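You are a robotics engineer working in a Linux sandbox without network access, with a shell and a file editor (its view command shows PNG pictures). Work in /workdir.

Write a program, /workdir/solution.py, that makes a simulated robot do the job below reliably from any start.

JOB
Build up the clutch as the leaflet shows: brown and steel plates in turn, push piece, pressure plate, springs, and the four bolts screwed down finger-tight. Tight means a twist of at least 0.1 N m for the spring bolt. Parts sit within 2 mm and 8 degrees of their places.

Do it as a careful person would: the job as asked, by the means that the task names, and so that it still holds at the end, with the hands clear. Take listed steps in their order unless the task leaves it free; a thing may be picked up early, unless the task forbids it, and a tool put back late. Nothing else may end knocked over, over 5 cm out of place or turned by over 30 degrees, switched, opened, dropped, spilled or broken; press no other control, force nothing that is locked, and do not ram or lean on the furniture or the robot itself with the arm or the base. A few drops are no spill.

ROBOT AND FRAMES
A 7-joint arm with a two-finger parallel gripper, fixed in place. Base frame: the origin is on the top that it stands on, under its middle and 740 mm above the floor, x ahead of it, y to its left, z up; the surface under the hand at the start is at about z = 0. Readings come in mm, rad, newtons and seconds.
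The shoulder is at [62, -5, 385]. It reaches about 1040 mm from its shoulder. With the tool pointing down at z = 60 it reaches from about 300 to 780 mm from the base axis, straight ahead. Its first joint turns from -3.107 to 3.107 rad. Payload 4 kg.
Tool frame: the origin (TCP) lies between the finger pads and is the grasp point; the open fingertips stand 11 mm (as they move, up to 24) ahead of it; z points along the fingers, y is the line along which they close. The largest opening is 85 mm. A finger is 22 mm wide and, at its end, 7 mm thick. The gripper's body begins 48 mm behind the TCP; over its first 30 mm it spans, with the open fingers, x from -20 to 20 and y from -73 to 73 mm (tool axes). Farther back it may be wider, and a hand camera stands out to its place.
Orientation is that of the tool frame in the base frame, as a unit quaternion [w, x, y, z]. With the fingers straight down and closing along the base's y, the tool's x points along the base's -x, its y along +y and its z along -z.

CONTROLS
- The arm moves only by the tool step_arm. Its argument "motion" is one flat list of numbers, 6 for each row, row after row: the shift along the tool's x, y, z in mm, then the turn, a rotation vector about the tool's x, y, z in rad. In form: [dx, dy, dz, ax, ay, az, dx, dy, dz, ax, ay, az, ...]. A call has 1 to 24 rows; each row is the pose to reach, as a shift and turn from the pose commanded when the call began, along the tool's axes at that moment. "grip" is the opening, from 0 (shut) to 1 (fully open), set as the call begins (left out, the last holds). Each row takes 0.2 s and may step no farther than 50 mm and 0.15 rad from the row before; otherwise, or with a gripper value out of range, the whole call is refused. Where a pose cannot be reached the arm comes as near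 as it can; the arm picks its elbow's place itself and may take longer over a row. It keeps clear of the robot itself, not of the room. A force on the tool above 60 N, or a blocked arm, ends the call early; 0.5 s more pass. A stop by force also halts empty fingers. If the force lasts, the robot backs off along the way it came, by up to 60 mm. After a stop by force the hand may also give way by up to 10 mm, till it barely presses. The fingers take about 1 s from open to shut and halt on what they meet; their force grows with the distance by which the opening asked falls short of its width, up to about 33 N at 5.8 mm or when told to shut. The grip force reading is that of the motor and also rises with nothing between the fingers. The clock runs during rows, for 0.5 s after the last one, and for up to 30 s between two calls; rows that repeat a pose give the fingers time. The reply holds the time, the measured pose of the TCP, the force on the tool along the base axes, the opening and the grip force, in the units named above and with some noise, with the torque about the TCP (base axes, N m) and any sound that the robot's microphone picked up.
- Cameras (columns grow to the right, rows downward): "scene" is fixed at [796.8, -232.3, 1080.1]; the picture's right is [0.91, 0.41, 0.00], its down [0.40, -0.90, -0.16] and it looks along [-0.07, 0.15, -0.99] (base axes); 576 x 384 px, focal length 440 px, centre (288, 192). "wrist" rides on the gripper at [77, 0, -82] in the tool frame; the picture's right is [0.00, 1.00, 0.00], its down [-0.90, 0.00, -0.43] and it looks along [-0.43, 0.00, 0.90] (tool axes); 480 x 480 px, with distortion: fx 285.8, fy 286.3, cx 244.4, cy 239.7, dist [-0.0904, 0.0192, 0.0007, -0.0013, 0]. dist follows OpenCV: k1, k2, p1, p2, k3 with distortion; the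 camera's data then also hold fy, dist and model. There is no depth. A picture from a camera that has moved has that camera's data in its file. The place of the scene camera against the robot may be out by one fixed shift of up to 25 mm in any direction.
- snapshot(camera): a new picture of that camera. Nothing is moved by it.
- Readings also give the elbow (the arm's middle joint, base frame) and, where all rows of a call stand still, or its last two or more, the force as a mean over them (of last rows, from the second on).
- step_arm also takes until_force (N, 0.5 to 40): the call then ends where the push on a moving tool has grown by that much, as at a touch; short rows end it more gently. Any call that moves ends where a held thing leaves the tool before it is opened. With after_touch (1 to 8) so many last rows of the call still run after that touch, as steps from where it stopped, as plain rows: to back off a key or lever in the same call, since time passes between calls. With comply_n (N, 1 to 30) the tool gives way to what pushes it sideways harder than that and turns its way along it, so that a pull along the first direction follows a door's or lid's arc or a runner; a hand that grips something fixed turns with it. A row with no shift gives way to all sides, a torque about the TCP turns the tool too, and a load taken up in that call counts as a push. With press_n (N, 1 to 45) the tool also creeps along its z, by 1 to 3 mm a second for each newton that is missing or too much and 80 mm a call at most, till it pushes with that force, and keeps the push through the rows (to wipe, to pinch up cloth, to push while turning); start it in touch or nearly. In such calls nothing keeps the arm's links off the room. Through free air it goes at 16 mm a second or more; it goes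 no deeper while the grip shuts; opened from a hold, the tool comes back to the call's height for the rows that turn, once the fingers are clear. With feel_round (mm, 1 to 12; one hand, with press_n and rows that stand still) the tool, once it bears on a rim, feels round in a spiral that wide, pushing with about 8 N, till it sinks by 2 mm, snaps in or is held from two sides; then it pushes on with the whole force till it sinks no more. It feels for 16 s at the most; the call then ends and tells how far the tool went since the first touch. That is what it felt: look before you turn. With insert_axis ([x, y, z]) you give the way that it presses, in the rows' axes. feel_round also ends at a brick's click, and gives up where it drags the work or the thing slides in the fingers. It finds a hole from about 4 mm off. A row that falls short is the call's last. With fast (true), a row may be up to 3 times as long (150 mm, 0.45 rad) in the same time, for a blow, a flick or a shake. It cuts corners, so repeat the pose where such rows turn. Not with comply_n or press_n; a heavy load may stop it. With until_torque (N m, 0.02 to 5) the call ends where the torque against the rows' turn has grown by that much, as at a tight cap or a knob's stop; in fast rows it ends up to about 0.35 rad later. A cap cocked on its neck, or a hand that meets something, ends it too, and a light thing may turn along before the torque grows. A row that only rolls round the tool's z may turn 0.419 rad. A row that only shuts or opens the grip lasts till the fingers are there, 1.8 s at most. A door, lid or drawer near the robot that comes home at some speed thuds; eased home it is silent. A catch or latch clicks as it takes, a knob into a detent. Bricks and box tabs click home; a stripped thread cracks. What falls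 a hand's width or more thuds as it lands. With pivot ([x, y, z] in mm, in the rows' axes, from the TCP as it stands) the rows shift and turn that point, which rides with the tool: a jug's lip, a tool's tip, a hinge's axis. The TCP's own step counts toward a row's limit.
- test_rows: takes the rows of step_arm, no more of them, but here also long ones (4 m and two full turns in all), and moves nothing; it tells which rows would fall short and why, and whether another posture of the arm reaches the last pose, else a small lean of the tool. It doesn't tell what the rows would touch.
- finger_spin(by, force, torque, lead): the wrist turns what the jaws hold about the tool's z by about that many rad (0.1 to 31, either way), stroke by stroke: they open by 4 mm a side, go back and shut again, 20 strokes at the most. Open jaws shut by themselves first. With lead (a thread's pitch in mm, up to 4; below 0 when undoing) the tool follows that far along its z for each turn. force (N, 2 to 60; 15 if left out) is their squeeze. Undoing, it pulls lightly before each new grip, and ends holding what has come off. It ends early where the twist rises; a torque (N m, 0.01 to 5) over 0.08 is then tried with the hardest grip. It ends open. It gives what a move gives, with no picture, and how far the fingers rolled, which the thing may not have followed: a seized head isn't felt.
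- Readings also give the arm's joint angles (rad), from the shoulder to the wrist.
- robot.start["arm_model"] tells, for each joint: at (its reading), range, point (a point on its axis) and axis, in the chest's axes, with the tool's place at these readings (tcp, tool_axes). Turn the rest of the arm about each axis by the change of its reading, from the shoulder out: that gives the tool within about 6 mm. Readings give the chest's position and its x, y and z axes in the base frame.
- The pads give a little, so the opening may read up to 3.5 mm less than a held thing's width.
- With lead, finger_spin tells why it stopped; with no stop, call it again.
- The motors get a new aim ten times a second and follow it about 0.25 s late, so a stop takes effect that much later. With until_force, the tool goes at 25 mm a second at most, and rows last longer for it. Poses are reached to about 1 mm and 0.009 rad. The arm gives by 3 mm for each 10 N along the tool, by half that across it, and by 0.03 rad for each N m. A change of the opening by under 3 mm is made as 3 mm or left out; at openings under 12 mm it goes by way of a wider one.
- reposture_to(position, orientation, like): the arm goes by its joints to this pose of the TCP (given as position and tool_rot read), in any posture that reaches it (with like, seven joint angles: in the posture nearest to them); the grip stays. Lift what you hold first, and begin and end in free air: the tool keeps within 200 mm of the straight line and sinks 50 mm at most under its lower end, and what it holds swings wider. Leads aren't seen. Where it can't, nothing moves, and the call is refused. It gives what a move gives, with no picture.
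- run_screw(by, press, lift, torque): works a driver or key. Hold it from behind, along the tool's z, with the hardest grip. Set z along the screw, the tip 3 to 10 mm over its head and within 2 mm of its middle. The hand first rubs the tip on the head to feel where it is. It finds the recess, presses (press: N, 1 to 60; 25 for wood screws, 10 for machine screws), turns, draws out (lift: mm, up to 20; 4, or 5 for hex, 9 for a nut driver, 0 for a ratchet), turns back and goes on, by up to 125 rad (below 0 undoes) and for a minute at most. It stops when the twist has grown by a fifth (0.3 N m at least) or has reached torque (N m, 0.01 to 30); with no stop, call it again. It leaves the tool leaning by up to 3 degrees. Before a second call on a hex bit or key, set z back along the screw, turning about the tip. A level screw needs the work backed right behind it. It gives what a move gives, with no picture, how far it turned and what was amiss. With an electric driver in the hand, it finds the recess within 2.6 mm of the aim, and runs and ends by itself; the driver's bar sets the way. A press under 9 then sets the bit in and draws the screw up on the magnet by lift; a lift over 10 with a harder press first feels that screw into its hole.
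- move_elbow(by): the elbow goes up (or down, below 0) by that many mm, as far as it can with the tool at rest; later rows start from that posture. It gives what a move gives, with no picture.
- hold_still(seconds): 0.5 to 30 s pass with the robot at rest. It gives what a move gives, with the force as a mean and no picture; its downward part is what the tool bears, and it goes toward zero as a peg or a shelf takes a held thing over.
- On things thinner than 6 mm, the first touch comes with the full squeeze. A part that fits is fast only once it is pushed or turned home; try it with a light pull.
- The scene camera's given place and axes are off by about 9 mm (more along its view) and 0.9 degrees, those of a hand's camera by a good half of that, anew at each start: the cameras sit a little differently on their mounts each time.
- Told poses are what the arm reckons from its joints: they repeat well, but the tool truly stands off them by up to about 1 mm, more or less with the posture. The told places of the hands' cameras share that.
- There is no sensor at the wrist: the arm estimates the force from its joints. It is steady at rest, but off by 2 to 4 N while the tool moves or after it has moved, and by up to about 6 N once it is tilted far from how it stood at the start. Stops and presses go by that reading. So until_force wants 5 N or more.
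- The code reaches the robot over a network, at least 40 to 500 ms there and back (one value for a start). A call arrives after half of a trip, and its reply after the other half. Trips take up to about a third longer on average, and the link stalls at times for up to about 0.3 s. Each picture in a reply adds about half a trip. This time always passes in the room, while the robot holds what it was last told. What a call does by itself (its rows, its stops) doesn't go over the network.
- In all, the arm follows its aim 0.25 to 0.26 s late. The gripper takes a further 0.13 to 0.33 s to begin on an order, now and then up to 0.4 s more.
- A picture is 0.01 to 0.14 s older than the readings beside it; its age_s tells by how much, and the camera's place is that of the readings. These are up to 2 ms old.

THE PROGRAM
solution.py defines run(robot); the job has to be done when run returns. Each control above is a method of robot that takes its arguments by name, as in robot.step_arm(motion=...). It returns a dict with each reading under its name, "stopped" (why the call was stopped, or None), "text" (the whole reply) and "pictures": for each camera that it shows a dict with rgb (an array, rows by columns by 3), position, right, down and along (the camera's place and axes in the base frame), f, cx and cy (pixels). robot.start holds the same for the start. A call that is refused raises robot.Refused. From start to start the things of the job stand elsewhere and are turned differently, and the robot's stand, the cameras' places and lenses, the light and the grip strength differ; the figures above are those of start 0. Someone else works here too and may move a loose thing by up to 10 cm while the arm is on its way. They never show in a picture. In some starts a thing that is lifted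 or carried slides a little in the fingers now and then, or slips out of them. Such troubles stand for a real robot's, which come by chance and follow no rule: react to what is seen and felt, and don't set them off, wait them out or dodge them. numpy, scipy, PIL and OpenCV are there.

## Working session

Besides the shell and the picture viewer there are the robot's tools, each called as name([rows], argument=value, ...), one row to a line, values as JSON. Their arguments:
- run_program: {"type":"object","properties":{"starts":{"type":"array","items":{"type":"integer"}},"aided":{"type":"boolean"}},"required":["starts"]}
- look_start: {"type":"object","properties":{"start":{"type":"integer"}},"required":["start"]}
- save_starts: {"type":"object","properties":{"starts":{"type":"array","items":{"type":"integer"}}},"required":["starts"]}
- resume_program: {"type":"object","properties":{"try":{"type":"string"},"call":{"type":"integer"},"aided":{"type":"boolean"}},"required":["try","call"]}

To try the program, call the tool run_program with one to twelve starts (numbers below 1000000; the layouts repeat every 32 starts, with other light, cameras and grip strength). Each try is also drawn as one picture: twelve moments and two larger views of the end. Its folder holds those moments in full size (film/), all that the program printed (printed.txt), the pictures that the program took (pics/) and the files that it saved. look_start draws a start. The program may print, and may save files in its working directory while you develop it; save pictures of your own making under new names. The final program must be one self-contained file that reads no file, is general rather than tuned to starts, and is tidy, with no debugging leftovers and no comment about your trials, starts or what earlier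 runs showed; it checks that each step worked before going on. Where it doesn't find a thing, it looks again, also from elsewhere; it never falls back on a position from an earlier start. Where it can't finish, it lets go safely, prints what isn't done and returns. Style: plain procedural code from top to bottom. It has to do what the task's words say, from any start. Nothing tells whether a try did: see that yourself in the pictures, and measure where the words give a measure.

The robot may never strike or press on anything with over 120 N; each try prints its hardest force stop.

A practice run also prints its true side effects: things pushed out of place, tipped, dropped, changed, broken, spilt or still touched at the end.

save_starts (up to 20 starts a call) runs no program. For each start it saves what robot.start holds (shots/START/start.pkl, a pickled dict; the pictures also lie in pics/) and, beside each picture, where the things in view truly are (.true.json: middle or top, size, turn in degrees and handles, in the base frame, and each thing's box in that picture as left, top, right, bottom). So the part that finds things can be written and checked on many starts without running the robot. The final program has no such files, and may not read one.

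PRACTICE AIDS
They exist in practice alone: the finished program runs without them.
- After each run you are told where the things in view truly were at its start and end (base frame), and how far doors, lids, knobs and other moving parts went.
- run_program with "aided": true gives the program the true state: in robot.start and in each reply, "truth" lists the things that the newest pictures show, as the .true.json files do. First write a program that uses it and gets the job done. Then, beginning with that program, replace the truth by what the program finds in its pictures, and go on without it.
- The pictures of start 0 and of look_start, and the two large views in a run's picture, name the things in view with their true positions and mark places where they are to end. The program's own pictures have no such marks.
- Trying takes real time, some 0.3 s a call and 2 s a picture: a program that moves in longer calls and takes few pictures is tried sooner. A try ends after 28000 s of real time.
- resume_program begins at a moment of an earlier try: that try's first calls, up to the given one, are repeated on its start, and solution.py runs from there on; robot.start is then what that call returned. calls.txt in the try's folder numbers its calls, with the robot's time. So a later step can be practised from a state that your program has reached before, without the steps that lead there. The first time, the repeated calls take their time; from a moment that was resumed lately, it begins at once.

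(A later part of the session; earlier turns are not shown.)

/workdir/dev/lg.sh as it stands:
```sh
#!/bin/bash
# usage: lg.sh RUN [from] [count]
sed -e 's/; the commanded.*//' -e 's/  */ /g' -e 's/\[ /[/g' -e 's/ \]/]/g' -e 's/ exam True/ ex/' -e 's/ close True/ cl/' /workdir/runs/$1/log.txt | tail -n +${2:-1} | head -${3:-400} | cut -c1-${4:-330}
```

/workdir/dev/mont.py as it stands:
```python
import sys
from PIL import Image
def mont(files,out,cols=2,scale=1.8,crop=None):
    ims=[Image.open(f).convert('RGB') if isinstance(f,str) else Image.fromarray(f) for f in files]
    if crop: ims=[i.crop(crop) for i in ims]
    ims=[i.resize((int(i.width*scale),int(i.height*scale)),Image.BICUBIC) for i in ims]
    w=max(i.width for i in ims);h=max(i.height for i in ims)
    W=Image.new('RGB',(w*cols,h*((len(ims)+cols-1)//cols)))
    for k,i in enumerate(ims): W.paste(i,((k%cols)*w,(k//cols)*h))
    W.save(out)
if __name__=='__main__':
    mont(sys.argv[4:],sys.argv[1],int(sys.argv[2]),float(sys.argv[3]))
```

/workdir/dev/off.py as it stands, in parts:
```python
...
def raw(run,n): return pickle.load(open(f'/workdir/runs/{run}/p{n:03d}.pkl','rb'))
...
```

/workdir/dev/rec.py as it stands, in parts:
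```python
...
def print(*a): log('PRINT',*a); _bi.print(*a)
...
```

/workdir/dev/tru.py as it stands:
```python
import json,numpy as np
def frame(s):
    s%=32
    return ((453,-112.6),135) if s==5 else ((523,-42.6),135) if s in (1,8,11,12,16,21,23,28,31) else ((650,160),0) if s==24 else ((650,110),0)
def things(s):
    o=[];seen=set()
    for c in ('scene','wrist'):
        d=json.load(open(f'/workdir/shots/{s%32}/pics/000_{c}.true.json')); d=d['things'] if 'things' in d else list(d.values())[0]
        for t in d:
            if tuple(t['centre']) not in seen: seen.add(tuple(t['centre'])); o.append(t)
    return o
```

run_program(starts=[0,1,2,5,6,9,13,14,16,24,27,31], aided=true)

```text
start 0: the program ran to its end; ended at 875 s after 524 calls; force stops 0; side effects: none; picture: runs/021_start0/film.png
truly, at the start (base frame, mm): friction plate middle [470.0, -38.0, 24.0], turned 0.0 degrees; steel clutch plate middle [830.0, -38.0, 23.0], turned 7.0 degrees; friction plate middle [320.0, -38.0, 24.0], turned 14.0 degrees; steel clutch plate middle [980.0, -38.0, 23.0], turned 21.0 degrees; friction plate middle [470.0, 118.0, 24.0], turned 28.0 degrees; steel clutch plate middle [980.0, 118.0, 23.0], turned 35.0 degrees; friction plate middle [320.0, 118.0, 24.0], turned 42.0 degrees; brass push piece middle [650.0, 0.0, 31.0], turned 0.0 degrees; pressure plate middle [830.0, 118.0, 34.0], turned 0.0 degrees; clutch spring middle [575.0, -42.0, 25.0], turned 0.0 degrees; clutch spring middle [744.0, -6.0, 25.0], turned 93.0 degrees; clutch spring middle [686.0, -68.0, 25.0], turned 44.0 degrees; clutch spring middle [728.0, -56.0, 25.0], turned 164.0 degrees; spring bolt middle [676.0, -139.0, 13.0], turned -80.0 degrees; spring bolt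 middle [630.0, -95.0, 27.0], turned 0.0 degrees; spring bolt middle [561.0, -126.0, 13.0], turned -149.0 degrees
truly, at the end (base frame, mm): friction plate middle [657.0, 120.0, 48.0], turned -2.0 degrees; steel clutch plate middle [716.0, 71.0, 47.0], turned -88.0 degrees; friction plate middle [320.0, -38.0, 24.0], turned 14.0 degrees; steel clutch plate middle [647.0, 86.0, 83.0], turned 123.0 degrees; friction plate middle [470.0, 118.0, 24.0], turned 28.0 degrees; steel clutch plate middle [980.0, 118.0, 23.0], turned 35.0 degrees; friction plate middle [320.0, 118.0, 24.0], turned 42.0 degrees; brass push piece middle [650.0, 0.0, 31.0], turned 0.0 degrees; pressure plate middle [830.0, 118.0, 34.0], turned 0.0 degrees; clutch spring middle [575.0, -42.0, 25.0], turned 0.0 degrees; clutch spring middle [695.0, 17.0, 25.0], turned 87.0 degrees; clutch spring middle [686.0, -68.0, 25.0], turned 44.0 degrees; clutch spring middle [728.0, -56.0, 25.0], turned 164.0 degrees; spring bolt middle [676.0, -139.0, 13.0], turned -80.0 degrees; spring bolt middle [631.0, -97.0, 27.0], turned -1.0 degrees; spring bolt middle [561.0, -126.0, 13.0], turned -149.0 degrees
Not finished: a steel plate could not be brought to its seat. Still to be fitted: 1 x pressure plate, 3 x friction plate, 3 x steel plate, 4 x spring, 1 x push piece, 4 x bolt.

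start 1: the program ran to its end; ended at 1792 s after 720 calls; force stops 0; side effects: none; picture: runs/021_start1/film.png
truly, at the start (base frame, mm): friction plate middle [755.0, -65.0, 24.0], turned 135.0 degrees; steel clutch plate middle [501.0, 190.0, 23.0], turned 142.0 degrees; friction plate middle [861.0, -171.0, 24.0], turned 149.0 degrees; steel clutch plate middle [394.0, 296.0, 23.0], turned 156.0 degrees; friction plate middle [645.0, -175.0, 24.0], turned 163.0 degrees; steel clutch plate middle [284.0, 185.0, 23.0], turned 170.0 degrees; friction plate middle [751.0, -281.0, 24.0], turned 177.0 degrees; brass push piece middle [601.0, 36.0, 31.0], turned 135.0 degrees; pressure plate middle [390.0, 79.0, 34.0], turned 135.0 degrees; clutch spring middle [684.0, 12.0, 25.0], turned 135.0 degrees; clutch spring middle [648.0, 48.0, 25.0], turned -175.0 degrees; clutch spring middle [613.0, 83.0, 25.0], turned -125.0 degrees; clutch spring middle [556.0, 108.0, 25.0], turned -73.0 degrees; spring bolt middle [769.0, 48.0, 13.0], turned -150.0 degrees; spring bolt middle [813.0, 12.0, 13.0], turned -24.0 degrees; spring bolt middle [642.0, 187.0, 13.0], turned -160.0 degrees
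truly, at the end (base frame, mm): friction plate middle [523.0, -42.0, 48.0], turned 135.0 degrees; friction plate middle [523.0, -42.0, 58.0], turned 180.0 degrees; friction plate middle [523.0, -43.0, 64.0], turned 180.0 degrees; brass push piece middle [524.0, -42.0, 67.0], turned 87.0 degrees; pressure plate middle [524.0, -43.0, 77.0], turned 135.0 degrees; clutch spring middle [523.0, -68.0, 86.0], turned 134.0 degrees; clutch spring middle [549.0, -43.0, 86.0], turned -174.0 degrees; clutch spring middle [498.0, -43.0, 86.0], turned -138.0 degrees; clutch spring middle [524.0, -17.0, 86.0], turned 37.0 degrees; spring bolt middle [523.0, -68.0, 97.0], turned 171.0 degrees; spring bolt middle [523.0, -17.0, 97.0], turned -17.0 degrees; spring bolt middle [549.0, -42.0, 97.0], turned -169.0 degrees; spring bolt middle [498.0, -42.0, 97.0], turned 144.0 degrees; clutch basket middle [523.0, -42.0, 55.0], turned 135.0 degrees; clutch parts board middle [573.0, 7.0, 14.0], turned 135.0 degrees; clutch leaflet middle [308.0, -217.0, 133.0], turned 131.0 degrees
The clutch is built up and its four bolts are finger-tight.

start 2: the program ran to its end; ended at 577 s after 360 calls; force stops 0; side effects: none; picture: runs/021_start2/film.png
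truly, at the start (base frame, mm): friction plate middle [470.0, -38.0, 24.0], turned 0.0 degrees; steel clutch plate middle [830.0, -38.0, 23.0], turned 7.0 degrees; friction plate middle [320.0, -38.0, 24.0], turned 14.0 degrees; steel clutch plate middle [980.0, -38.0, 23.0], turned 21.0 degrees; friction plate middle [470.0, 118.0, 24.0], turned 28.0 degrees; steel clutch plate middle [980.0, 118.0, 23.0], turned 35.0 degrees; friction plate middle [320.0, 118.0, 24.0], turned 42.0 degrees; brass push piece middle [577.0, -2.0, 30.0], turned -175.0 degrees; pressure plate middle [830.0, 118.0, 34.0], turned 0.0 degrees; clutch spring middle [585.0, -58.0, 25.0], turned 135.0 degrees; clutch spring middle [625.0, -42.0, 25.0], turned 50.0 degrees; clutch spring middle [675.0, -42.0, 25.0], turned 100.0 degrees; clutch spring middle [721.0, -64.0, 25.0], turned 63.0 degrees; spring bolt middle [579.0, -147.0, 11.0], turned 173.0 degrees; spring bolt middle [764.0, -137.0, 11.0], turned 161.0 degrees; spring bolt middle [629.0, -94.0, 27.0], turned 3.0 degrees
truly, at the end (base frame, mm): steel clutch plate middle [655.0, 108.0, 50.0], turned 93.0 degrees; friction plate middle [655.0, 108.0, 53.0], turned 93.0 degrees; steel clutch plate middle [656.0, 108.0, 56.0], turned -58.0 degrees; friction plate middle [655.0, 108.0, 59.0], turned 47.0 degrees; steel clutch plate middle [980.0, 118.0, 23.0], turned 35.0 degrees; friction plate middle [320.0, 118.0, 24.0], turned 42.0 degrees; brass push piece middle [577.0, -2.0, 30.0], turned -175.0 degrees; pressure plate middle [830.0, 118.0, 34.0], turned 0.0 degrees; clutch spring middle [585.0, -58.0, 25.0], turned 135.0 degrees; clutch spring middle [625.0, -42.0, 25.0], turned 50.0 degrees; clutch spring middle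 [675.0, -42.0, 25.0], turned 100.0 degrees; clutch spring middle [721.0, -64.0, 25.0], turned 63.0 degrees; spring bolt middle [579.0, -147.0, 11.0], turned 173.0 degrees; spring bolt middle [764.0, -137.0, 11.0], turned 161.0 degrees; spring bolt middle [629.0, -94.0, 27.0], turned 3.0 degrees; spring bolt middle [494.0, -139.0, 13.0], turned 128.0 degrees
Not finished: a friction plate could not be brought to its seat. Still to be fitted: 1 x pressure plate, 2 x friction plate, 1 x steel plate, 4 x spring, 1 x push piece, 4 x bolt.

start 5: the program ran to its end; ended at 1945 s after 671 calls; force stops 0; side effects: none; picture: runs/021_start5/film.png
truly, at the start (base frame, mm): friction plate middle [685.0, -135.0, 24.0], turned 135.0 degrees; steel clutch plate middle [430.0, 119.0, 23.0], turned 142.0 degrees; friction plate middle [791.0, -242.0, 24.0], turned 149.0 degrees; steel clutch plate middle [324.0, 225.0, 23.0], turned 156.0 degrees; friction plate middle [574.0, -246.0, 24.0], turned 163.0 degrees; steel clutch plate middle [214.0, 115.0, 23.0], turned 170.0 degrees; friction plate middle [680.0, -352.0, 24.0], turned 177.0 degrees; brass push piece middle [530.0, -35.0, 31.0], turned 135.0 degrees; pressure plate middle [320.0, 9.0, 34.0], turned 135.0 degrees; clutch spring middle [613.0, -58.0, 25.0], turned 135.0 degrees; clutch spring middle [564.0, 7.0, 25.0], turned 9.0 degrees; clutch spring middle [530.0, 39.0, 25.0], turned 43.0 degrees; clutch spring middle [357.0, -67.0, 25.0], turned -51.0 degrees; spring bolt middle [646.0, 33.0, 13.0], turned 100.0 degrees; spring bolt middle [592.0, 96.0, 13.0], turned 89.0 degrees; spring bolt middle [537.0, 154.0, 13.0], turned -134.0 degrees
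truly, at the end (base frame, mm): friction plate middle [453.0, -113.0, 48.0], turned 135.0 degrees; friction plate middle [453.0, -113.0, 64.0], turned 90.0 degrees; brass push piece middle [452.0, -113.0, 67.0], turned 80.0 degrees; pressure plate middle [453.0, -113.0, 77.0], turned 135.0 degrees; clutch spring middle [478.0, -114.0, 86.0], turned 128.0 degrees; clutch spring middle [427.0, -114.0, 86.0], turned -7.0 degrees; clutch spring middle [452.0, -139.0, 86.0], turned 132.0 degrees; clutch spring middle [453.0, -88.0, 86.0], turned -33.0 degrees; spring bolt middle [427.0, -113.0, 97.0], turned 65.0 degrees; spring bolt middle [478.0, -113.0, 97.0], turned 50.0 degrees; spring bolt middle [453.0, -87.0, 97.0], turned -179.0 degrees; spring bolt middle [452.0, -138.0, 97.0], turned -108.0 degrees; clutch basket middle [453.0, -113.0, 55.0], turned 135.0 degrees; clutch parts board middle [502.0, -63.0, 14.0], turned 135.0 degrees; clutch leaflet middle [228.0, -282.0, 133.0], turned 119.0 degrees
The clutch is built up and its four bolts are finger-tight.

start 6: the program ran to its end; ended at 1710 s after 677 calls; force stops 0; side effects: none; picture: runs/021_start6/film.png
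truly, at the start (base frame, mm): friction plate middle [470.0, -38.0, 24.0], turned 0.0 degrees; steel clutch plate middle [830.0, -38.0, 23.0], turned 7.0 degrees; friction plate middle [320.0, -38.0, 24.0], turned 14.0 degrees; steel clutch plate middle [980.0, -38.0, 23.0], turned 21.0 degrees; friction plate middle [470.0, 118.0, 24.0], turned 28.0 degrees; steel clutch plate middle [980.0, 118.0, 23.0], turned 35.0 degrees; friction plate middle [320.0, 118.0, 24.0], turned 42.0 degrees; brass push piece middle [650.0, 0.0, 31.0], turned 0.0 degrees; pressure plate middle [830.0, 118.0, 34.0], turned 0.0 degrees; clutch spring middle [575.0, -42.0, 25.0], turned 0.0 degrees; clutch spring middle [625.0, -42.0, 25.0], turned 50.0 degrees; clutch spring middle [675.0, -42.0, 25.0], turned 100.0 degrees; clutch spring middle [724.0, 6.0, 25.0], turned -5.0 degrees; spring bolt middle [590.0, -95.0, 27.0], turned 0.0 degrees; spring bolt middle [591.0, -133.0, 13.0], turned 142.0 degrees; spring bolt middle [670.0, -95.0, 27.0], turned 0.0 degrees
truly, at the end (base frame, mm): friction plate middle [650.0, 110.0, 48.0], turned 0.0 degrees; friction plate middle [650.0, 110.0, 53.0], turned 90.0 degrees; friction plate middle [650.0, 110.0, 58.0], turned 45.0 degrees; friction plate middle [649.0, 110.0, 64.0], turned 45.0 degrees; brass push piece middle [650.0, 110.0, 67.0], turned 0.0 degrees; pressure plate middle [649.0, 110.0, 77.0], turned 0.0 degrees; clutch spring middle [632.0, 128.0, 86.0], turned 29.0 degrees; clutch spring middle [668.0, 128.0, 86.0], turned 50.0 degrees; clutch spring middle [632.0, 92.0, 86.0], turned 103.0 degrees; clutch spring middle [668.0, 92.0, 86.0], turned -52.0 degrees; spring bolt middle [632.0, 128.0, 97.0], turned -9.0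 degrees; spring bolt middle [632.0, 92.0, 97.0], turned 150.0 degrees; spring bolt middle [668.0, 128.0, 97.0], turned 45.0 degrees; spring bolt middle [668.0, 92.0, 97.0], turned -73.0 degrees; clutch basket middle [650.0, 110.0, 55.0], turned 0.0 degrees; clutch parts board middle [650.0, 40.0, 14.0], turned 0.0 degrees
The clutch is built up and its four bolts are finger-tight.

start 9: the program ran to its end; ended at 1843 s after 678 calls; force stops 0; side effects: none; picture: runs/021_start9/film.png
truly, at the start (base frame, mm): friction plate middle [470.0, -38.0, 24.0], turned 0.0 degrees; steel clutch plate middle [830.0, -38.0, 23.0], turned 7.0 degrees; friction plate middle [320.0, -38.0, 24.0], turned 14.0 degrees; steel clutch plate middle [980.0, -38.0, 23.0], turned 21.0 degrees; friction plate middle [470.0, 118.0, 24.0], turned 28.0 degrees; steel clutch plate middle [980.0, 118.0, 23.0], turned 35.0 degrees; friction plate middle [320.0, 118.0, 24.0], turned 42.0 degrees; brass push piece middle [667.0, 3.0, 30.0], turned 12.0 degrees; pressure plate middle [830.0, 118.0, 34.0], turned 0.0 degrees; clutch spring middle [575.0, -42.0, 25.0], turned 0.0 degrees; clutch spring middle [625.0, -42.0, 25.0], turned 50.0 degrees; clutch spring middle [675.0, -42.0, 25.0], turned 100.0 degrees; clutch spring middle [745.0, -42.0, 25.0], turned -98.0 degrees; spring bolt middle [481.0, -134.0, 13.0], turned -78.0 degrees; spring bolt middle [630.0, -95.0, 27.0], turned 0.0 degrees; spring bolt middle [705.0, -137.0, 13.0], turned 147.0 degrees
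truly, at the end (base frame, mm): friction plate middle [650.0, 109.0, 48.0], turned 0.0 degrees; friction plate middle [650.0, 110.0, 53.0], turned -45.0 degrees; friction plate middle [650.0, 110.0, 58.0], turned 45.0 degrees; friction plate middle [650.0, 109.0, 64.0], turned 45.0 degrees; brass push piece middle [650.0, 110.0, 67.0], turned 53.0 degrees; pressure plate middle [650.0, 109.0, 77.0], turned -90.0 degrees; clutch spring middle [632.0, 128.0, 86.0], turned -45.0 degrees; clutch spring middle [631.0, 91.0, 86.0], turned 59.0 degrees; clutch spring middle [668.0, 127.0, 86.0], turned 112.0 degrees; clutch spring middle [668.0, 91.0, 86.0], turned -139.0 degrees; spring bolt middle [668.0, 91.0, 97.0], turned -96.0 degrees; spring bolt middle [668.0, 127.0, 97.0], turned 39.0 degrees; spring bolt middle [632.0, 91.0, 97.0], turned 152.0 degrees; spring bolt middle [632.0, 127.0, 97.0], turned -22.0 degrees; clutch basket middle [650.0, 109.0, 55.0], turned 0.0 degrees; clutch parts board middle [650.0, 40.0, 14.0], turned 0.0 degrees
The clutch is built up and its four bolts are finger-tight.

start 13: the program ran to its end; ended at 1705 s after 682 calls; force stops 0; side effects: none; picture: runs/021_start13/film.png
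truly, at the start (base frame, mm): friction plate middle [470.0, -38.0, 24.0], turned 0.0 degrees; steel clutch plate middle [830.0, -38.0, 23.0], turned 7.0 degrees; friction plate middle [320.0, -38.0, 24.0], turned 14.0 degrees; steel clutch plate middle [980.0, -38.0, 23.0], turned 21.0 degrees; friction plate middle [470.0, 118.0, 24.0], turned 28.0 degrees; steel clutch plate middle [980.0, 118.0, 23.0], turned 35.0 degrees; friction plate middle [320.0, 118.0, 24.0], turned 42.0 degrees; brass push piece middle [650.0, 0.0, 31.0], turned 0.0 degrees; pressure plate middle [830.0, 118.0, 34.0], turned 0.0 degrees; clutch spring middle [612.0, -32.0, 25.0], turned -14.0 degrees; clutch spring middle [703.0, 2.0, 25.0], turned 48.0 degrees; clutch spring middle [658.0, -42.0, 25.0], turned -43.0 degrees; clutch spring middle [725.0, -42.0, 25.0], turned 150.0 degrees; spring bolt middle [569.0, -125.0, 13.0], turned 59.0 degrees; spring bolt middle [669.0, -95.0, 27.0], turned -54.0 degrees; spring bolt middle [723.0, -135.0, 13.0], turned -131.0 degrees
truly, at the end (base frame, mm): friction plate middle [651.0, 110.0, 48.0], turned 0.0 degrees; friction plate middle [651.0, 110.0, 53.0], turned 90.0 degrees; friction plate middle [651.0, 110.0, 58.0], turned 45.0 degrees; friction plate middle [650.0, 110.0, 64.0], turned 45.0 degrees; brass push piece middle [651.0, 110.0, 67.0], turned -1.0 degrees; pressure plate middle [650.0, 110.0, 77.0], turned 0.0 degrees; clutch spring middle [632.0, 127.0, 86.0], turned -56.0 degrees; clutch spring middle [668.0, 92.0, 86.0], turned 10.0 degrees; clutch spring middle [668.0, 128.0, 86.0], turned -28.0 degrees; clutch spring middle [633.0, 92.0, 86.0], turned 157.0 degrees; spring bolt middle [668.0, 92.0, 97.0],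 turned 38.0 degrees; spring bolt middle [632.0, 92.0, 97.0], turned -38.0 degrees; spring bolt middle [632.0, 128.0, 97.0], turned -139.0 degrees; spring bolt middle [668.0, 128.0, 97.0], turned 7.0 degrees; clutch basket middle [650.0, 110.0, 55.0], turned 0.0 degrees; clutch parts board middle [650.0, 40.0, 14.0], turned 0.0 degrees
The clutch is built up and its four bolts are finger-tight.

start 14: the program ran to its end; ended at 1603 s after 593 calls; force stops 0; side effects: none; picture: runs/021_start14/film.png
truly, at the start (base frame, mm): friction plate middle [470.0, -38.0, 24.0], turned 0.0 degrees; steel clutch plate middle [830.0, -38.0, 23.0], turned 7.0 degrees; friction plate middle [320.0, -38.0, 24.0], turned 14.0 degrees; steel clutch plate middle [980.0, -38.0, 23.0], turned 21.0 degrees; friction plate middle [470.0, 118.0, 24.0], turned 28.0 degrees; steel clutch plate middle [980.0, 118.0, 23.0], turned 35.0 degrees; friction plate middle [320.0, 118.0, 24.0], turned 42.0 degrees; brass push piece middle [650.0, 0.0, 31.0], turned 0.0 degrees; pressure plate middle [830.0, 118.0, 34.0], turned 0.0 degrees; clutch spring middle [575.0, -42.0, 25.0], turned 0.0 degrees; clutch spring middle [625.0, -42.0, 25.0], turned 50.0 degrees; clutch spring middle [714.0, 10.0, 25.0], turned -112.0 degrees; clutch spring middle [725.0, -42.0, 25.0], turned 150.0 degrees; spring bolt middle [590.0, -95.0, 27.0], turned 0.0 degrees; spring bolt middle [545.0, -140.0, 13.0], turned -57.0 degrees; spring bolt middle [611.0, -139.0, 13.0], turned -39.0 degrees
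truly, at the end (base frame, mm): friction plate middle [651.0, 110.0, 48.0], turned 0.0 degrees; friction plate middle [650.0, 110.0, 53.0], turned 90.0 degrees; friction plate middle [650.0, 110.0, 58.0], turned 44.0 degrees; friction plate middle [650.0, 110.0, 64.0], turned 45.0 degrees; brass push piece middle [650.0, 110.0, 67.0], turned 1.0 degrees; pressure plate middle [650.0, 110.0, 77.0], turned 90.0 degrees; clutch spring middle [632.0, 128.0, 86.0], turned -36.0 degrees; clutch spring middle [668.0, 128.0, 86.0], turned 67.0 degrees; clutch spring middle [668.0, 91.0, 86.0], turned -68.0 degrees; clutch spring middle [631.0, 92.0, 86.0], turned 158.0 degrees; spring bolt middle [668.0, 92.0, 97.0], turned -22.0 degrees; spring bolt middle [668.0, 128.0, 97.0], turned -11.0 degrees; spring bolt middle [632.0, 128.0, 97.0], turned -58.0 degrees; spring bolt middle [632.0, 92.0, 97.0], turned -119.0 degrees; clutch basket middle [650.0, 110.0, 55.0], turned 0.0 degrees; clutch parts board middle [650.0, 40.0, 14.0], turned 0.0 degrees
The clutch is built up and its four bolts are finger-tight.

start 16: the program ran to its end; ended at 1803 s after 1127 calls; force stops 0; side effects: none; picture: runs/021_start16/film.png
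truly, at the start (base frame, mm): friction plate middle [755.0, -65.0, 24.0], turned 135.0 degrees; steel clutch plate middle [501.0, 190.0, 23.0], turned 142.0 degrees; friction plate middle [861.0, -171.0, 24.0], turned 149.0 degrees; steel clutch plate middle [395.0, 296.0, 23.0], turned 156.0 degrees; friction plate middle [645.0, -175.0, 24.0], turned 163.0 degrees; steel clutch plate middle [284.0, 185.0, 23.0], turned 170.0 degrees; friction plate middle [751.0, -281.0, 24.0], turned 177.0 degrees; brass push piece middle [637.0, -13.0, 30.0], turned 113.0 degrees; pressure plate middle [390.0, 79.0, 34.0], turned 135.0 degrees; clutch spring middle [684.0, 12.0, 25.0], turned 135.0 degrees; clutch spring middle [648.0, 47.0, 25.0], turned -175.0 degrees; clutch spring middle [581.0, 131.0, 25.0], turned -50.0 degrees; clutch spring middle [538.0, 87.0, 25.0], turned 72.0 degrees; spring bolt middle [760.0, 14.0, 25.0], turned -138.0 degrees; spring bolt middle [593.0, 235.0, 13.0], turned 8.0 degrees; spring bolt middle [672.0, 161.0, 13.0], turned -68.0 degrees
truly, at the end (base frame, mm): friction plate middle [524.0, -42.0, 64.0], turned 180.0 degrees; brass push piece middle [523.0, -42.0, 67.0], turned 73.0 degrees; pressure plate middle [524.0, -42.0, 78.0], turned 135.0 degrees; clutch spring middle [549.0, -42.0, 86.0], turned 138.0 degrees; clutch spring middle [498.0, -42.0, 86.0], turned 179.0 degrees; clutch spring middle [523.0, -67.0, 87.0], turned -52.0 degrees; clutch spring middle [538.0, 87.0, 25.0], turned 72.0 degrees; spring bolt middle [760.0, 14.0, 25.0], turned -138.0 degrees; spring bolt middle [593.0, 235.0, 13.0], turned 8.0 degrees; spring bolt middle [672.0, 161.0, 13.0], turned -68.0 degrees; spring bolt middle [631.0, 189.0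, 11.0], turned -4.0 degrees; clutch basket middle [523.0, -42.0, 55.0], turned 135.0 degrees; clutch parts board middle [573.0, 7.0, 14.0], turned 135.0 degrees; clutch leaflet middle [309.0, -207.0, 133.0], turned 148.0 degrees
Not finished: a spring could not be brought to its seat. Still to be fitted: 2 x spring, 4 x bolt.

start 24: the program ran to its end; ended at 1664 s after 671 calls; force stops 0; side effects: none; picture: runs/021_start24/film.png
truly, at the start (base frame, mm): friction plate middle [470.0, 12.0, 24.0], turned 0.0 degrees; steel clutch plate middle [830.0, 12.0, 23.0], turned 7.0 degrees; friction plate middle [320.0, 12.0, 24.0], turned 14.0 degrees; steel clutch plate middle [980.0, 12.0, 23.0], turned 21.0 degrees; friction plate middle [470.0, 168.0, 24.0], turned 28.0 degrees; steel clutch plate middle [980.0, 168.0, 23.0], turned 35.0 degrees; friction plate middle [320.0, 168.0, 24.0], turned 42.0 degrees; brass push piece middle [650.0, 50.0, 31.0], turned 0.0 degrees; pressure plate middle [830.0, 168.0, 34.0], turned 0.0 degrees; clutch spring middle [575.0, 8.0, 25.0], turned 0.0 degrees; clutch spring middle [625.0, 8.0, 25.0], turned 50.0 degrees; clutch spring middle [675.0, 8.0, 25.0], turned 100.0 degrees; clutch spring middle [716.0, 24.0, 25.0], turned 7.0 degrees; spring bolt middle [525.0, -74.0, 13.0], turned -103.0 degrees; spring bolt middle [630.0, -45.0, 27.0], turned 0.0 degrees; spring bolt middle [654.0, -89.0, 13.0], turned -126.0 degrees
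truly, at the end (base frame, mm): friction plate middle [651.0, 160.0, 48.0], turned 0.0 degrees; friction plate middle [650.0, 160.0, 58.0], turned 45.0 degrees; friction plate middle [650.0, 159.0, 64.0], turned 45.0 degrees; brass push piece middle [650.0, 160.0, 67.0], turned 1.0 degrees; pressure plate middle [650.0, 160.0, 77.0], turned 89.0 degrees; clutch spring middle [633.0, 178.0, 86.0], turned 7.0 degrees; clutch spring middle [631.0, 142.0, 86.0], turned 56.0 degrees; clutch spring middle [668.0, 178.0, 86.0], turned 113.0 degrees; clutch spring middle [669.0, 142.0, 86.0], turned -42.0 degrees; spring bolt middle [668.0, 142.0, 97.0], turned -120.0 degrees; spring bolt middle [632.0, 142.0, 97.0], turned 13.0 degrees; spring bolt middle [668.0, 178.0, 97.0], turned -81.0 degrees; spring bolt middle [632.0, 178.0, 97.0], turned -123.0 degrees; clutch basket middle [650.0, 160.0, 55.0], turned 0.0 degrees; clutch parts board middle [650.0, 90.0, 14.0], turned 0.0 degrees; clutch leaflet middle [778.0, 387.0, 133.0], turned 7.0 degrees
The clutch is built up and its four bolts are finger-tight.

start 27: the program ran to its end; ended at 883 s after 548 calls; force stops 0; side effects: none; picture: runs/021_start27/film.png
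truly, at the start (base frame, mm): friction plate middle [470.0, -38.0, 24.0], turned 0.0 degrees; steel clutch plate middle [830.0, -38.0, 23.0], turned 7.0 degrees; friction plate middle [320.0, -38.0, 24.0], turned 14.0 degrees; steel clutch plate middle [980.0, -38.0, 23.0], turned 21.0 degrees; friction plate middle [470.0, 118.0, 24.0], turned 28.0 degrees; steel clutch plate middle [980.0, 118.0, 23.0], turned 35.0 degrees; friction plate middle [320.0, 118.0, 24.0], turned 42.0 degrees; brass push piece middle [667.0, 14.0, 30.0], turned 88.0 degrees; pressure plate middle [830.0, 118.0, 34.0], turned 0.0 degrees; clutch spring middle [709.0, 3.0, 25.0], turned 46.0 degrees; clutch spring middle [625.0, -42.0, 25.0], turned 50.0 degrees; clutch spring middle [749.0, 61.0, 25.0], turned 102.0 degrees; clutch spring middle [725.0, -42.0, 25.0], turned 150.0 degrees; spring bolt middle [628.0, -138.0, 13.0], turned 44.0 degrees; spring bolt middle [630.0, -95.0, 27.0], turned 0.0 degrees; spring bolt middle [753.0, -126.0, 13.0], turned 20.0 degrees
truly, at the end (base frame, mm): friction plate middle [650.0, 109.0, 48.0], turned 0.0 degrees; friction plate middle [650.0, 110.0, 53.0], turned 90.0 degrees; friction plate middle [650.0, 109.0, 59.0], turned 45.0 degrees; friction plate middle [650.0, 110.0, 64.0], turned 45.0 degrees; brass push piece middle [650.0, 110.0, 67.0], turned 145.0 degrees; pressure plate middle [650.0, 110.0, 78.0], turned 0.0 degrees; clutch spring middle [632.0, 128.0, 86.0], turned 65.0 degrees; clutch spring middle [668.0, 128.0, 86.0], turned 55.0 degrees; clutch spring middle [749.0, 61.0, 25.0], turned 102.0 degrees; clutch spring middle [632.0, 92.0, 86.0], turned -158.0 degrees; spring bolt middle [628.0, -138.0, 13.0], turned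 44.0 degrees; spring bolt middle [630.0, -95.0, 27.0], turned 0.0 degrees; spring bolt middle [753.0, -126.0, 13.0], turned 20.0 degrees; spring bolt middle [492.0, -127.0, 13.0], turned 110.0 degrees; clutch leaflet middle [706.0, 344.0, 133.0], turned 5.0 degrees; clutch basket middle [650.0, 110.0, 55.0], turned 0.0 degrees
Not finished: no loose spring was found. Still to be fitted: 1 x spring, 4 x bolt.

start 31: the program ran to its end; ended at 1856 s after 711 calls; force stops 0; side effects: none; picture: runs/021_start31/film.png
truly, at the start (base frame, mm): friction plate middle [755.0, -65.0, 24.0], turned 135.0 degrees; steel clutch plate middle [501.0, 190.0, 23.0], turned 142.0 degrees; friction plate middle [861.0, -171.0, 24.0], turned 149.0 degrees; steel clutch plate middle [394.0, 296.0, 23.0], turned 156.0 degrees; friction plate middle [645.0, -175.0, 24.0], turned 163.0 degrees; steel clutch plate middle [284.0, 185.0, 23.0], turned 170.0 degrees; friction plate middle [751.0, -281.0, 24.0], turned 177.0 degrees; brass push piece middle [575.0, 63.0, 30.0], turned -83.0 degrees; pressure plate middle [390.0, 79.0, 34.0], turned 135.0 degrees; clutch spring middle [686.0, -4.0, 25.0], turned -14.0 degrees; clutch spring middle [648.0, 48.0, 25.0], turned -175.0 degrees; clutch spring middle [613.0, 83.0, 25.0], turned -125.0 degrees; clutch spring middle [578.0, 118.0, 25.0], turned -75.0 degrees; spring bolt middle [677.0, 152.0, 13.0], turned 137.0 degrees; spring bolt middle [725.0, 101.0, 13.0], turned 68.0 degrees; spring bolt middle [607.0, 222.0, 13.0], turned 6.0 degrees
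truly, at the end (base frame, mm): friction plate middle [523.0, -42.0, 64.0], turned 180.0 degrees; brass push piece middle [524.0, -42.0, 67.0], turned -128.0 degrees; pressure plate middle [524.0, -42.0, 77.0], turned 135.0 degrees; clutch spring middle [524.0, -17.0, 86.0], turned -23.0 degrees; clutch spring middle [498.0, -42.0, 86.0], turned -178.0 degrees; clutch spring middle [549.0, -42.0, 86.0], turned -129.0 degrees; clutch spring middle [524.0, -68.0, 86.0], turned -84.0 degrees; spring bolt middle [498.0, -42.0, 97.0], turned 170.0 degrees; spring bolt middle [549.0, -42.0, 97.0], turned 84.0 degrees; spring bolt middle [524.0, -17.0, 97.0], turned -2.0 degrees; spring bolt middle [523.0, -68.0, 97.0], turned 102.0 degrees; clutch basket middle [523.0, -42.0, 55.0], turned 135.0 degrees; clutch parts board middle [573.0, 7.0, 14.0], turned 135.0 degrees; clutch leaflet middle [360.0, -179.0, 133.0], turned 135.0 degrees
The clutch is built up and its four bolts are finger-tight.
```

```bash
cd /workdir; sort -k2 -n /tmp/mem.txt | tail -1; for s in 0 1 2 5 6 9 13 14 16 24 27 31; do echo $s $(stat -c %y runs/021_start$s/log.txt | cut -c12-19) $(tail -1 runs/021_start$s/log.txt); done; dev/lg.sh 021_start0 4 42 170; echo; dev/lg.sh 021_start2 22 22 170
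```

```text
10:30:54 3583 5.90
0 10:44:46 [524 875s p120] cpu 99 MB 384
1 11:07:56 [720 1792s p150] cpu 84 MB 343
2 10:40:56 [360 577s p85] cpu 39 MB 391
5 11:10:42 [671 1945s p150] cpu 73 MB 372
6 11:06:39 [677 1710s p162] cpu 79 MB 364
9 11:08:29 [678 1843s p143] cpu 65 MB 384
13 11:07:31 [682 1705s p128] cpu 57 MB 383
14 11:05:35 [593 1603s p128] cpu 50 MB 392
16 11:05:31 [1127 1803s p186] cpu 77 MB 368
24 11:05:10 [671 1664s p146] cpu 60 MB 386
27 10:43:18 [548 882s p156] cpu 90 MB 389
31 11:06:59 [711 1856s p155] cpu 80 MB 366
[53 121s p23] ex fricti [-180. -147.7 25.4] L0 y-0 q0.81 |err [0.7 -0.3 1.] L0 y0
[53 121s p23] plan direct 0.3+2.8 w21/29 tilt 0->0 to [0. 0. 79.3] L0
[64 140s p24] cl w 21.1 fricti [-180. -147.4 25.4] L0 y0 q0.60 |err [0.7 0. 1.] L0 y0
[66 142s p25] held fricti [-178.3 -146.4 47.6] L0 y1 q0.62 |err [1.4 1. 2.3] L0 y1 moved [0.9 1.4 -0.5] [-0.4 -0.2 0.7]
[68 146s p26] held fricti [0.1 0.4 115.3] L1 y-1 q0.75 |err [1.6 1. 1.9] L0 y1 moved [0.1 0.1 0.1] [0.4 0.8 -0.5]
[79 166s p28] ex fricti [0.6 -0.1 49.7] L1 y-0 q0.60 |err [1.1 -0.4 1.4] L0 y-0
[79 166s p28] DONE 1 friction plate
[83 172s p30] ex steel [179.3 -148.3 24.] L0 y7 q0.78 |err [-0. -0.3 0.6] L0 y-0
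[83 172s p30] plan direct 1.8+4.1 w17.5/25.5 tilt 20->20 to [0. 0. 89.4] L0
[91 189s p31] cl w 17.6 steel [179.5 -148.3 24.1] L0 y7 q0.81 |err [0.2 -0.4 0.7] L0 y-0
[93 191s p32] held steel [180.4 -149.2 47.] L0 y7 q0.11 |err [3.1 -12.3 10.6] L15 y13 moved [0. 0. -0.] [0. 0. 0.]
[97 197s p33] held steel [0.5 1.7 117.6] L41 y13 q0.39 |err [2. -7.6 13.2] L14 y-4 moved [2.8 0.2 -2.6] [-8.1 -40.6 -10.6]
[98 197s p34] held steel [0.4 9.1 114.1] L34 y14 q0.45 |err [1.9 -0.2 9.8] L14 y-3 moved [8.1 -0.1 0.7] [-1. 6.4 0.4]
[101 205s p35] held steel [-180.1 -149.4 56.2] L1 y1 q0.41 |err [-1.3 1. 8.8] L17 y2 moved [-3.8 0.3 -2.5] [0.5 1.1 0.9]
[103 210s p36] held steel [178.1 -149.3 63.4] L4 y3 q0.41 |err [-1.1 0.7 8.] L14 y-1 moved [0.6 -0.2 -1.2] [-2.6 4.5 -2.]
[105 212s p37] held steel [183.8 -145.5 47.7] L9 y7 q0.39 |err [4.5 3.5 1.3] L11 y-2 moved [1.6 0.4 8.4] [0.1 9.2 0.3]
[107 214s p38] held steel [179.7 -148.8 35.4] L1 y7 q0.43 |err [5.4 3.1 1.] L5 y-2 moved [0.2 0.1 -0.] [0. -0.5 0.5]
[120 236s p40] ex steel [174.7 -152.2 24.4] L0 y9 q0.81 |err [0.4 -0.2 1.] L0 y-0
[120 236s p40] plan direct 2.0+4.7 w17.5/24.5 tilt 20->20 to [0. 0. 89.4] L0
[134 256s p41] cl w 17.6 steel [174.5 -152.2 24.3] L0 y8 q0.81 |err [0.2 -0.3 1.] L0 y-1
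[136 258s p42] held steel [174.1 -151.2 46.4] L0 y8 q0.08 |err [12.9 3.8 13.1] L16 y12 moved [0. 0. 0.] [0. -0. -0.]
[139 263s p43] held steel [-0.4 0.1 118.] L0 y0 q0.15 |err [-57.9 12.7 43.6] L107 y-15 moved [-0. -0. -0.] [0. 0. 0.]
[145 270s p43] lower False 32.2
[147 271s p44] held steel [0. 0.8 118.8] L1 y-0 q0.14 |err [-57.5 12.5 44.4] L107 y-14 moved [0. -0. 0.] [-0. -0. -0.]
[153 279s p44] lower False 32.9
[155 280s p45] held steel [-1.1 0.8 118.6] L1 y-0 q0.15 |err [-58.6 12.4 45.3] L107 y15 moved [-0. 0. -0.] [-0. -0. -0.]
[161 287s p45] lower False 32.5
[163 288s p46] held steel [-1.7 0.7 118.3] L0 y-0 q0.16 |err [-58.2 12.4 44.9] L108 y15 moved [-0. -0. 0.] [-0. -0. -0.]
[164 288s p47] held steel [-1.7 0.7 118.3] L0 y-0 q0.16 |err [-58.2 12.4 44.9] L108 y15 moved [-0. -0. -0.] [-0. -0. -0.]
[165 291s p47] STOP step_arm move<carry<g<advance stopped in row 6: the held thing left the tool
[165 291s p47] CARRY FAILED steel [-67.8 -51.9 111.4] L1 y-0 q0.16 |err [-124.2 -40.3 38.1] L108 y15
[188 328s p57] SURVEY pr(179,7,24) fr(-330,8,25) fr(-180,8,25) fr(-331,-147,25) st(329,7,24) st(329,-148,24) sp(77,-166,27) sp(-76,-152,27) sp(44,-93,28) sp(36,-179,26 L9
[192 346s p59] exam False steel [0. 0. 50.4] L0 y0 q0.35 |err [-48.5 26.7 -8.9] L118 y0
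[196 354s p61] ex steel [329.2 -148.2 23.9] L0 y-10 q0.80 |err [-0.1 -0.1 0.5] L0 y-1
[196 354s p61] plan direct 5.7+6.4 w15.5/20.0 tilt 42->42 to [0. 0. 90.4] L0
[204 368s p62] cl w 14.4 steel [328.8 -148.8 23.9] L0 y-10 q0.81 |err [-0.5 -0.6 0.6] L0 y-1
[206 370s p63] held steel [328.6 -148.2 45.6] L0 y-9 q0.77 |err [0.3 -1. 0.3] L0 y-0 moved [0.1 -0.3 -0.] [-0.5 0.4 0.1]
[208 375s p64] held steel [0.3 -0.5 114.4] L1 y-0 q0.73 |err [0.8 -0.9 1.1] L1 y-0 moved [0.3 -0.1 -0.] [0.3 0.6 0.1]
[221 396s p66] ex steel [3. 0.3 81.6] L15 y3 q0.68 |err [0.5 -0. 1.2] L15 y1
[226 408s p66] STOP step_arm slide_home<g<advance<put_on stopped in row 1: the held thing left the tool
[227 410s p66] SLIDE_HOME
[232 415s p68] ex steel [0.5 1.9 72.8] L17 y5 q0.62 |err [0. -0.4 1.4] L16 y3

[128 218s p40] held fricti [-0. 0.6 113.] L0 y-0 q0.60 |err [-0.8 3.1 0.8] L0 y-0 moved [-0.4 -0.1 -0.1] [-0. 0.4 -0.]
[142 237s p42] ex fricti [-0. -0.5 54.5] L0 y-0 q0.60 |err [-0.9 -1.1 1.3] L0 y0
[142 237s p42] DONE 3 friction plate
[146 242s p44] ex steel [329.7 -148.6 23.6] L1 y-9 q0.85 |err [-0.7 -0.3 0.5] L0 y0
[146 242s p44] plan direct 6.6+5.9 w15.5/20.0 tilt 41->42 to [0. 0. 90.4] L0
[160 259s p45] cl w 14.4 steel [329.7 -148.9 23.6] L1 y-8 q0.82 |err [-0.7 -0.6 0.4] L0 y1
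[162 261s p46] held steel [329.3 -148.5 45.2] L1 y-9 q0.80 |err [-0.1 -1.1 0.1] L0 y0 moved [0.4 -0.1 0.] [-0.6 -0.4 -1.]
[164 265s p47] held steel [-0.1 0.3 115.] L0 y-0 q0.84 |err [-1. -0.2 0.9] L1 y0 moved [0.6 -0.3 0.] [-0.4 0.1 -0.2]
[177 285s p49] ex steel [0.4 -0.5 56.2] L0 y-0 q0.72 |err [-1.5 -1.1 0.] L0 y0
[177 285s p49] DONE 4 steel plate
[181 289s p51] ex fricti [-179.8 8.8 24.6] L1 y-17 q0.77 |err [-0.7 -0.2 0.5] L0 y0
[181 289s p51] plan direct 2.1+1.8 w21/25.5 tilt 1->0 to [0. 0. 79.3] L0
[189 302s p52] cl w 21.3 fricti [-179.4 7.9 24.6] L1 y-17 q0.80 |err [-0.3 -1.1 0.4] L0 y0
[191 303s p53] held fricti [-179.2 8. 46.8] L1 y-17 q0.18 |err [-1.1 -1. 10.6] L9 y0 moved [0. -0. -0.] [0. 0. 0.]
[193 306s p54] held fricti [1.6 0.3 112.9] L10 y2 q0.60 |err [0.7 -0.3 1.8] L10 y1 moved [1.4 -0.6 1.9] [-1.8 10. 1.2]
[195 308s p55] held fricti [-0.5 -0.3 116.4] L1 y-1 q0.66 |err [-0.4 0.2 2.2] L1 y0 moved [-0.6 -0.2 -0.] [-0.5 0.5 -1.]
[209 326s p57] ex fricti [-0.3 -1.8 72.8] L2 y-1 q0.57 |err [-1.2 -1.3 0.7] L2 y-0
[216 342s p57] SLIDE_HOME
[221 348s p59] ex fricti [0.5 -0.5 73.] L3 y-1 q0.62 |err [-0.3 -1. 0.8] L2 y-0
[229 368s p59] SLIDE_HOME
[234 376s p61] ex fricti [2.5 -0.2 73.8] L1 y-1 q0.58 |err [-0.4 -0.8 0.6] L1 y-0
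[234 376s p61] plan direct 0.7+1.5 w21/29 tilt 1->0 to [0. 0. 77.8] L0
```

```bash
cd /workdir; dev/lg.sh 021_start2 44 16 170; awk '($1>=195 && $1<=231)' runs/021_start2/rec.txt | grep -v pic | sed -e 's/<g//g' -e 's/<advance.*put_on//' -e 's/ q \[[^]]*\]//' -e 's/  */ /g' | cut -c1-210; grep -h "basket" runs/021_start2/*.json 2>/dev/null | head -2
cat > /tmp/t.py <<'EOF'
exec(open('/workdir/dev/off.py').read())
run='021_start2'
for n in range(22,72):
    T=raw(run,n)['truth'] or []
    b=[(t['centre'],t['yaw']) for t in T if 'basket' in t['name']]
    r=[(t['name'][0],t['centre'],round(t['yaw'],1),t['tilt']) for t in T if 'plate' in t['name'] and abs(t['centre'][0]-650)<30]
    if n in (27,28,41,42,48,49,56,57,58,59,61,66,70): print(n,b,r[-2:])
EOF
python3 /tmp/t.py
```

```text
[243 389s p62] cl w 21.3 fricti [2.6 -1.8 73.7] L1 y-1 q0.67 |err [-0.3 -2.4 0.6] L1 y0
[245 390s p63] held fricti [3.1 -0.9 96.1] L1 y0 q0.55 |err [0.3 -0.5 0.9] L1 y0 moved [0.5 1.3 0.1] [0.7 -0.5 1.4]
[258 406s p65] ex fricti [-0.3 0.2 72.7] L4 y-1 q0.57 |err [-1.2 -0.4 -0.5] L3 y-0
[265 423s p65] SLIDE_HOME
[270 429s p67] ex fricti [-0.4 -1.9 72.5] L4 y-1 q0.58 |err [-0.3 -1.4 0.4] L2 y-0
[279 449s p67] SLIDE_HOME
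[284 454s p69] ex fricti [-0.1 -0.3 73.] L3 y-0 q0.62 |err [-0.9 0.2 0.9] L2 y-0
[292 475s p69] SLIDE_HOME
[297 482s p71] ex fricti [5.1 -2.6 59.5] L0 y3 q0.69 |err [-0.7 -0.1 0.4] L0 y-0
[297 482s p71] plan NONE
[301 486s p73] ex fricti [5.1 -2. 59.5] L1 y3 q0.68 |err [-0.7 0.4 0.3] L0 y-0
[307 499s p73] SLIDE_HOME
[312 502s p75] ex fricti [5. -0. 59.8] L3 y3 q0.62 |err [-0.8 1.4 0.7] L0 y0
[317 515s p75] SLIDE_HOME
[322 519s p77] ex fricti [4.6 -1.8 60.] L0 y3 q0.65 |err [-1.2 -0.3 0.9] L0 y-0
[328 532s p77] SLIDE_HOME
196 308.7 step_arm move<settle_at<carry {} [644.6 160.3 133.2] w 21.3 F [-2.4, -0.2, 1.9] []
197 309.5 step_arm move<settle_at<carry {} [645. 160.3 133.5] w 21.3 F [-2.5, -0.2, 1.9] []
198 310.3 step_arm move<settle_at<carry {} [646.3 160.8 134.6] w 21.3 F [-3.0, 0.4, 1.0] []
199 311.1 step_arm move<settle_at<carry {} [644.6 160.5 134.3] w 21.3 F [-2.4, -0.2, 0.7] []
200 315.4 step_arm move<feel_to<lower {'until_force': 7.0} [645.4 160.8 98.5] w 21.3 F [-0.7, 0.0, 1.8] []
201 317.0 step_arm set_grip<let_go {'grip': 0.3094117647058824} [645.5 160.8 98.7] w 26.0 F [-0.7, 0.1, 2.0] []
202 318.4 step_arm move<let_go {} [645.7 161.6 128.5] w 26.0 F [-1.3, 0.2, 1.2] []
203 319.2 step_arm move<travel<look_at<examine {} [645.7 161.4 128.1] w 26.0 F [-1.2, 0.1, 1.3] []
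204 321.8 step_arm set_grip<travel<look_at<examine {'grip': 1.0} [645.7 161.4 128. ] w 85.1 F [-1.1, 0.2, 1.2] []
205 322.8 step_arm move<travel<look_at<examine {} [645.2 161.8 178.6] w 85.1 F [-0.2, -0.7, 1.2] []
206 324.5 reposture_to reposture<travel<look_at<examine {} [600.7 148.2 183. ] w 85.1 F [0.6, -0.3, -0.8] []
208 325.9 step_arm move<look_at<examine {} [617.5 55.3 182.5] w 85.1 F [-1.2, 0.4, 1.6] []
210 329.2 reposture_to reposture<travel<slide_home {} [649.2 107.6 151.1] w 85.1 F [0.0, 1.4, 1.4] []
211 330.2 step_arm move<travel<slide_home {} [649.2 107.1 101.2] w 85.1 F [-0.7, -0.6, 1.5] []
212 333.6 step_arm move<feel_to<slide_home {'until_force': 7.0} [648.6 107.3 86. ] w 85.1 F [-0.7, -0.3, 4.1] ['stopped in row 13: the force on the tool changed by as much as was asked; the commanded pose now l
213 334.8 step_arm move<feel_to<slide_home {'until_force': 7.0} [648.8 107.5 85.5] w 85.7 F [-2.1, -1.0, 9.3] []
214 335.9 step_arm move<feel_to<slide_home {'until_force': 7.0} [648.5 108.9 84.9] w 86.1 F [-5.2, -0.6, 12.3] []
215 340.7 step_arm slide_home {'press_n': 6} [649.5 109.9 85.1] w 86.1 F [-3.3, 0.9, 8.1] []
216 342.1 step_arm move<slide_home<advance {} [648.9 110.2 122.2] w 85.1 F [0.0, 2.1, 1.7] []
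217 343.2 step_arm move<travel<look_at<examine {} [648.6 110.2 171.7] w 85.1 F [0.3, 1.6, 0.0] []
218 346.3 reposture_to reposture<travel<look_at<examine {} [600.5 148.6 182.6] w 85.1 F [-1.4, 0.0, 1.3] []
220 347.6 step_arm move<look_at<examine {} [618.4 55.1 182.9] w 85.1 F [-2.0, 0.9, 0.1] []
222 353.4 reposture_to reposture<travel<slide_home {} [650. 108.9 150.9] w 85.1 F [-1.6, 0.2, 1.8] []
223 354.4 step_arm move<travel<slide_home {} [649.9 108.3 101.6] w 85.1 F [-1.7, -1.6, 1.9] []
224 357.5 step_arm move<feel_to<slide_home {'until_force': 7.0} [650.3 108.6 85.7] w 85.1 F [-2.0, 0.7, 5.2] []
225 359.1 step_arm move<feel_to<slide_home {'until_force': 7.0} [650.8 108.7 85.8] w 85.1 F [-0.8, 1.7, 1.9] ['stopped in row 3: the force on the tool changed by as much as was asked; the commanded pose now lie
226 360.3 step_arm move<feel_to<slide_home {'until_force': 7.0} [650.4 108.3 85.9] w 85.7 F [-0.6, 0.5, 7.1] []
227 361.7 step_arm move<feel_to<slide_home {'until_force': 7.0} [649.2 108.8 84.6] w 86.1 F [-1.5, -1.0, 11.2] []
228 366.5 step_arm slide_home {'press_n': 6} [648.9 109.3 85.1] w 85.7 F [-0.7, 0.0, 5.0] []
229 367.8 step_arm move<slide_home<advance {} [648.1 110. 122.7] w 85.1 F [-1.8, -0.2, 1.0] []
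230 369.0 step_arm move<travel<look_at<examine {} [648.1 109.9 173.2] w 85.1 F [1.3, -1.3, 1.3] []
231 374.5 reposture_to reposture<travel<look_at<examine {} [600.6 148.6 183. ] w 85.1 F [0.8, 0.8, 2.0] []
27 [] [('f', [650.0, 110.0, 48.0], 0.0, 0)]
28 [] [('f', [650.0, 110.0, 48.0], 0.0, 0)]
41 [] [('s', [650.0, 109.0, 50.0], 90.0, 0), ('f', [650.0, 110.0, 53.0], 90.0, 0)]
42 [] [('s', [650.0, 109.0, 50.0], 90.0, 0), ('f', [650.0, 110.0, 53.0], 90.0, 0)]
48 [] [('f', [650.0, 110.0, 53.0], 90.0, 0), ('s', [651.0, 110.0, 56.0], -60.0, 0)]
49 [] [('f', [650.0, 110.0, 53.0], 90.0, 0), ('s', [651.0, 110.0, 56.0], -60.0, 0)]
56 [] [('s', [656.0, 108.0, 56.0], -57.0, 0), ('f', [650.0, 109.0, 72.0], 44.0, 2)]
57 [] [('s', [656.0, 108.0, 56.0], -57.0, 0), ('f', [650.0, 110.0, 72.0], 44.0, 2)]
58 [] [('s', [656.0, 108.0, 56.0], -57.0, 0), ('f', [650.0, 110.0, 72.0], 44.0, 2)]
59 [] [('s', [656.0, 108.0, 56.0], -57.0, 0), ('f', [652.0, 110.0, 73.0], 44.0, 1)]
61 [] [('s', [656.0, 108.0, 56.0], -57.0, 0), ('f', [652.0, 110.0, 73.0], 44.0, 1)]
66 [] [('s', [656.0, 108.0, 56.0], -57.0, 0), ('f', [649.0, 109.0, 72.0], 44.0, 2)]
70 [] [('s', [656.0, 108.0, 56.0], -57.0, 0), ('f', [655.0, 107.0, 59.0], 48.0, 0)]
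```

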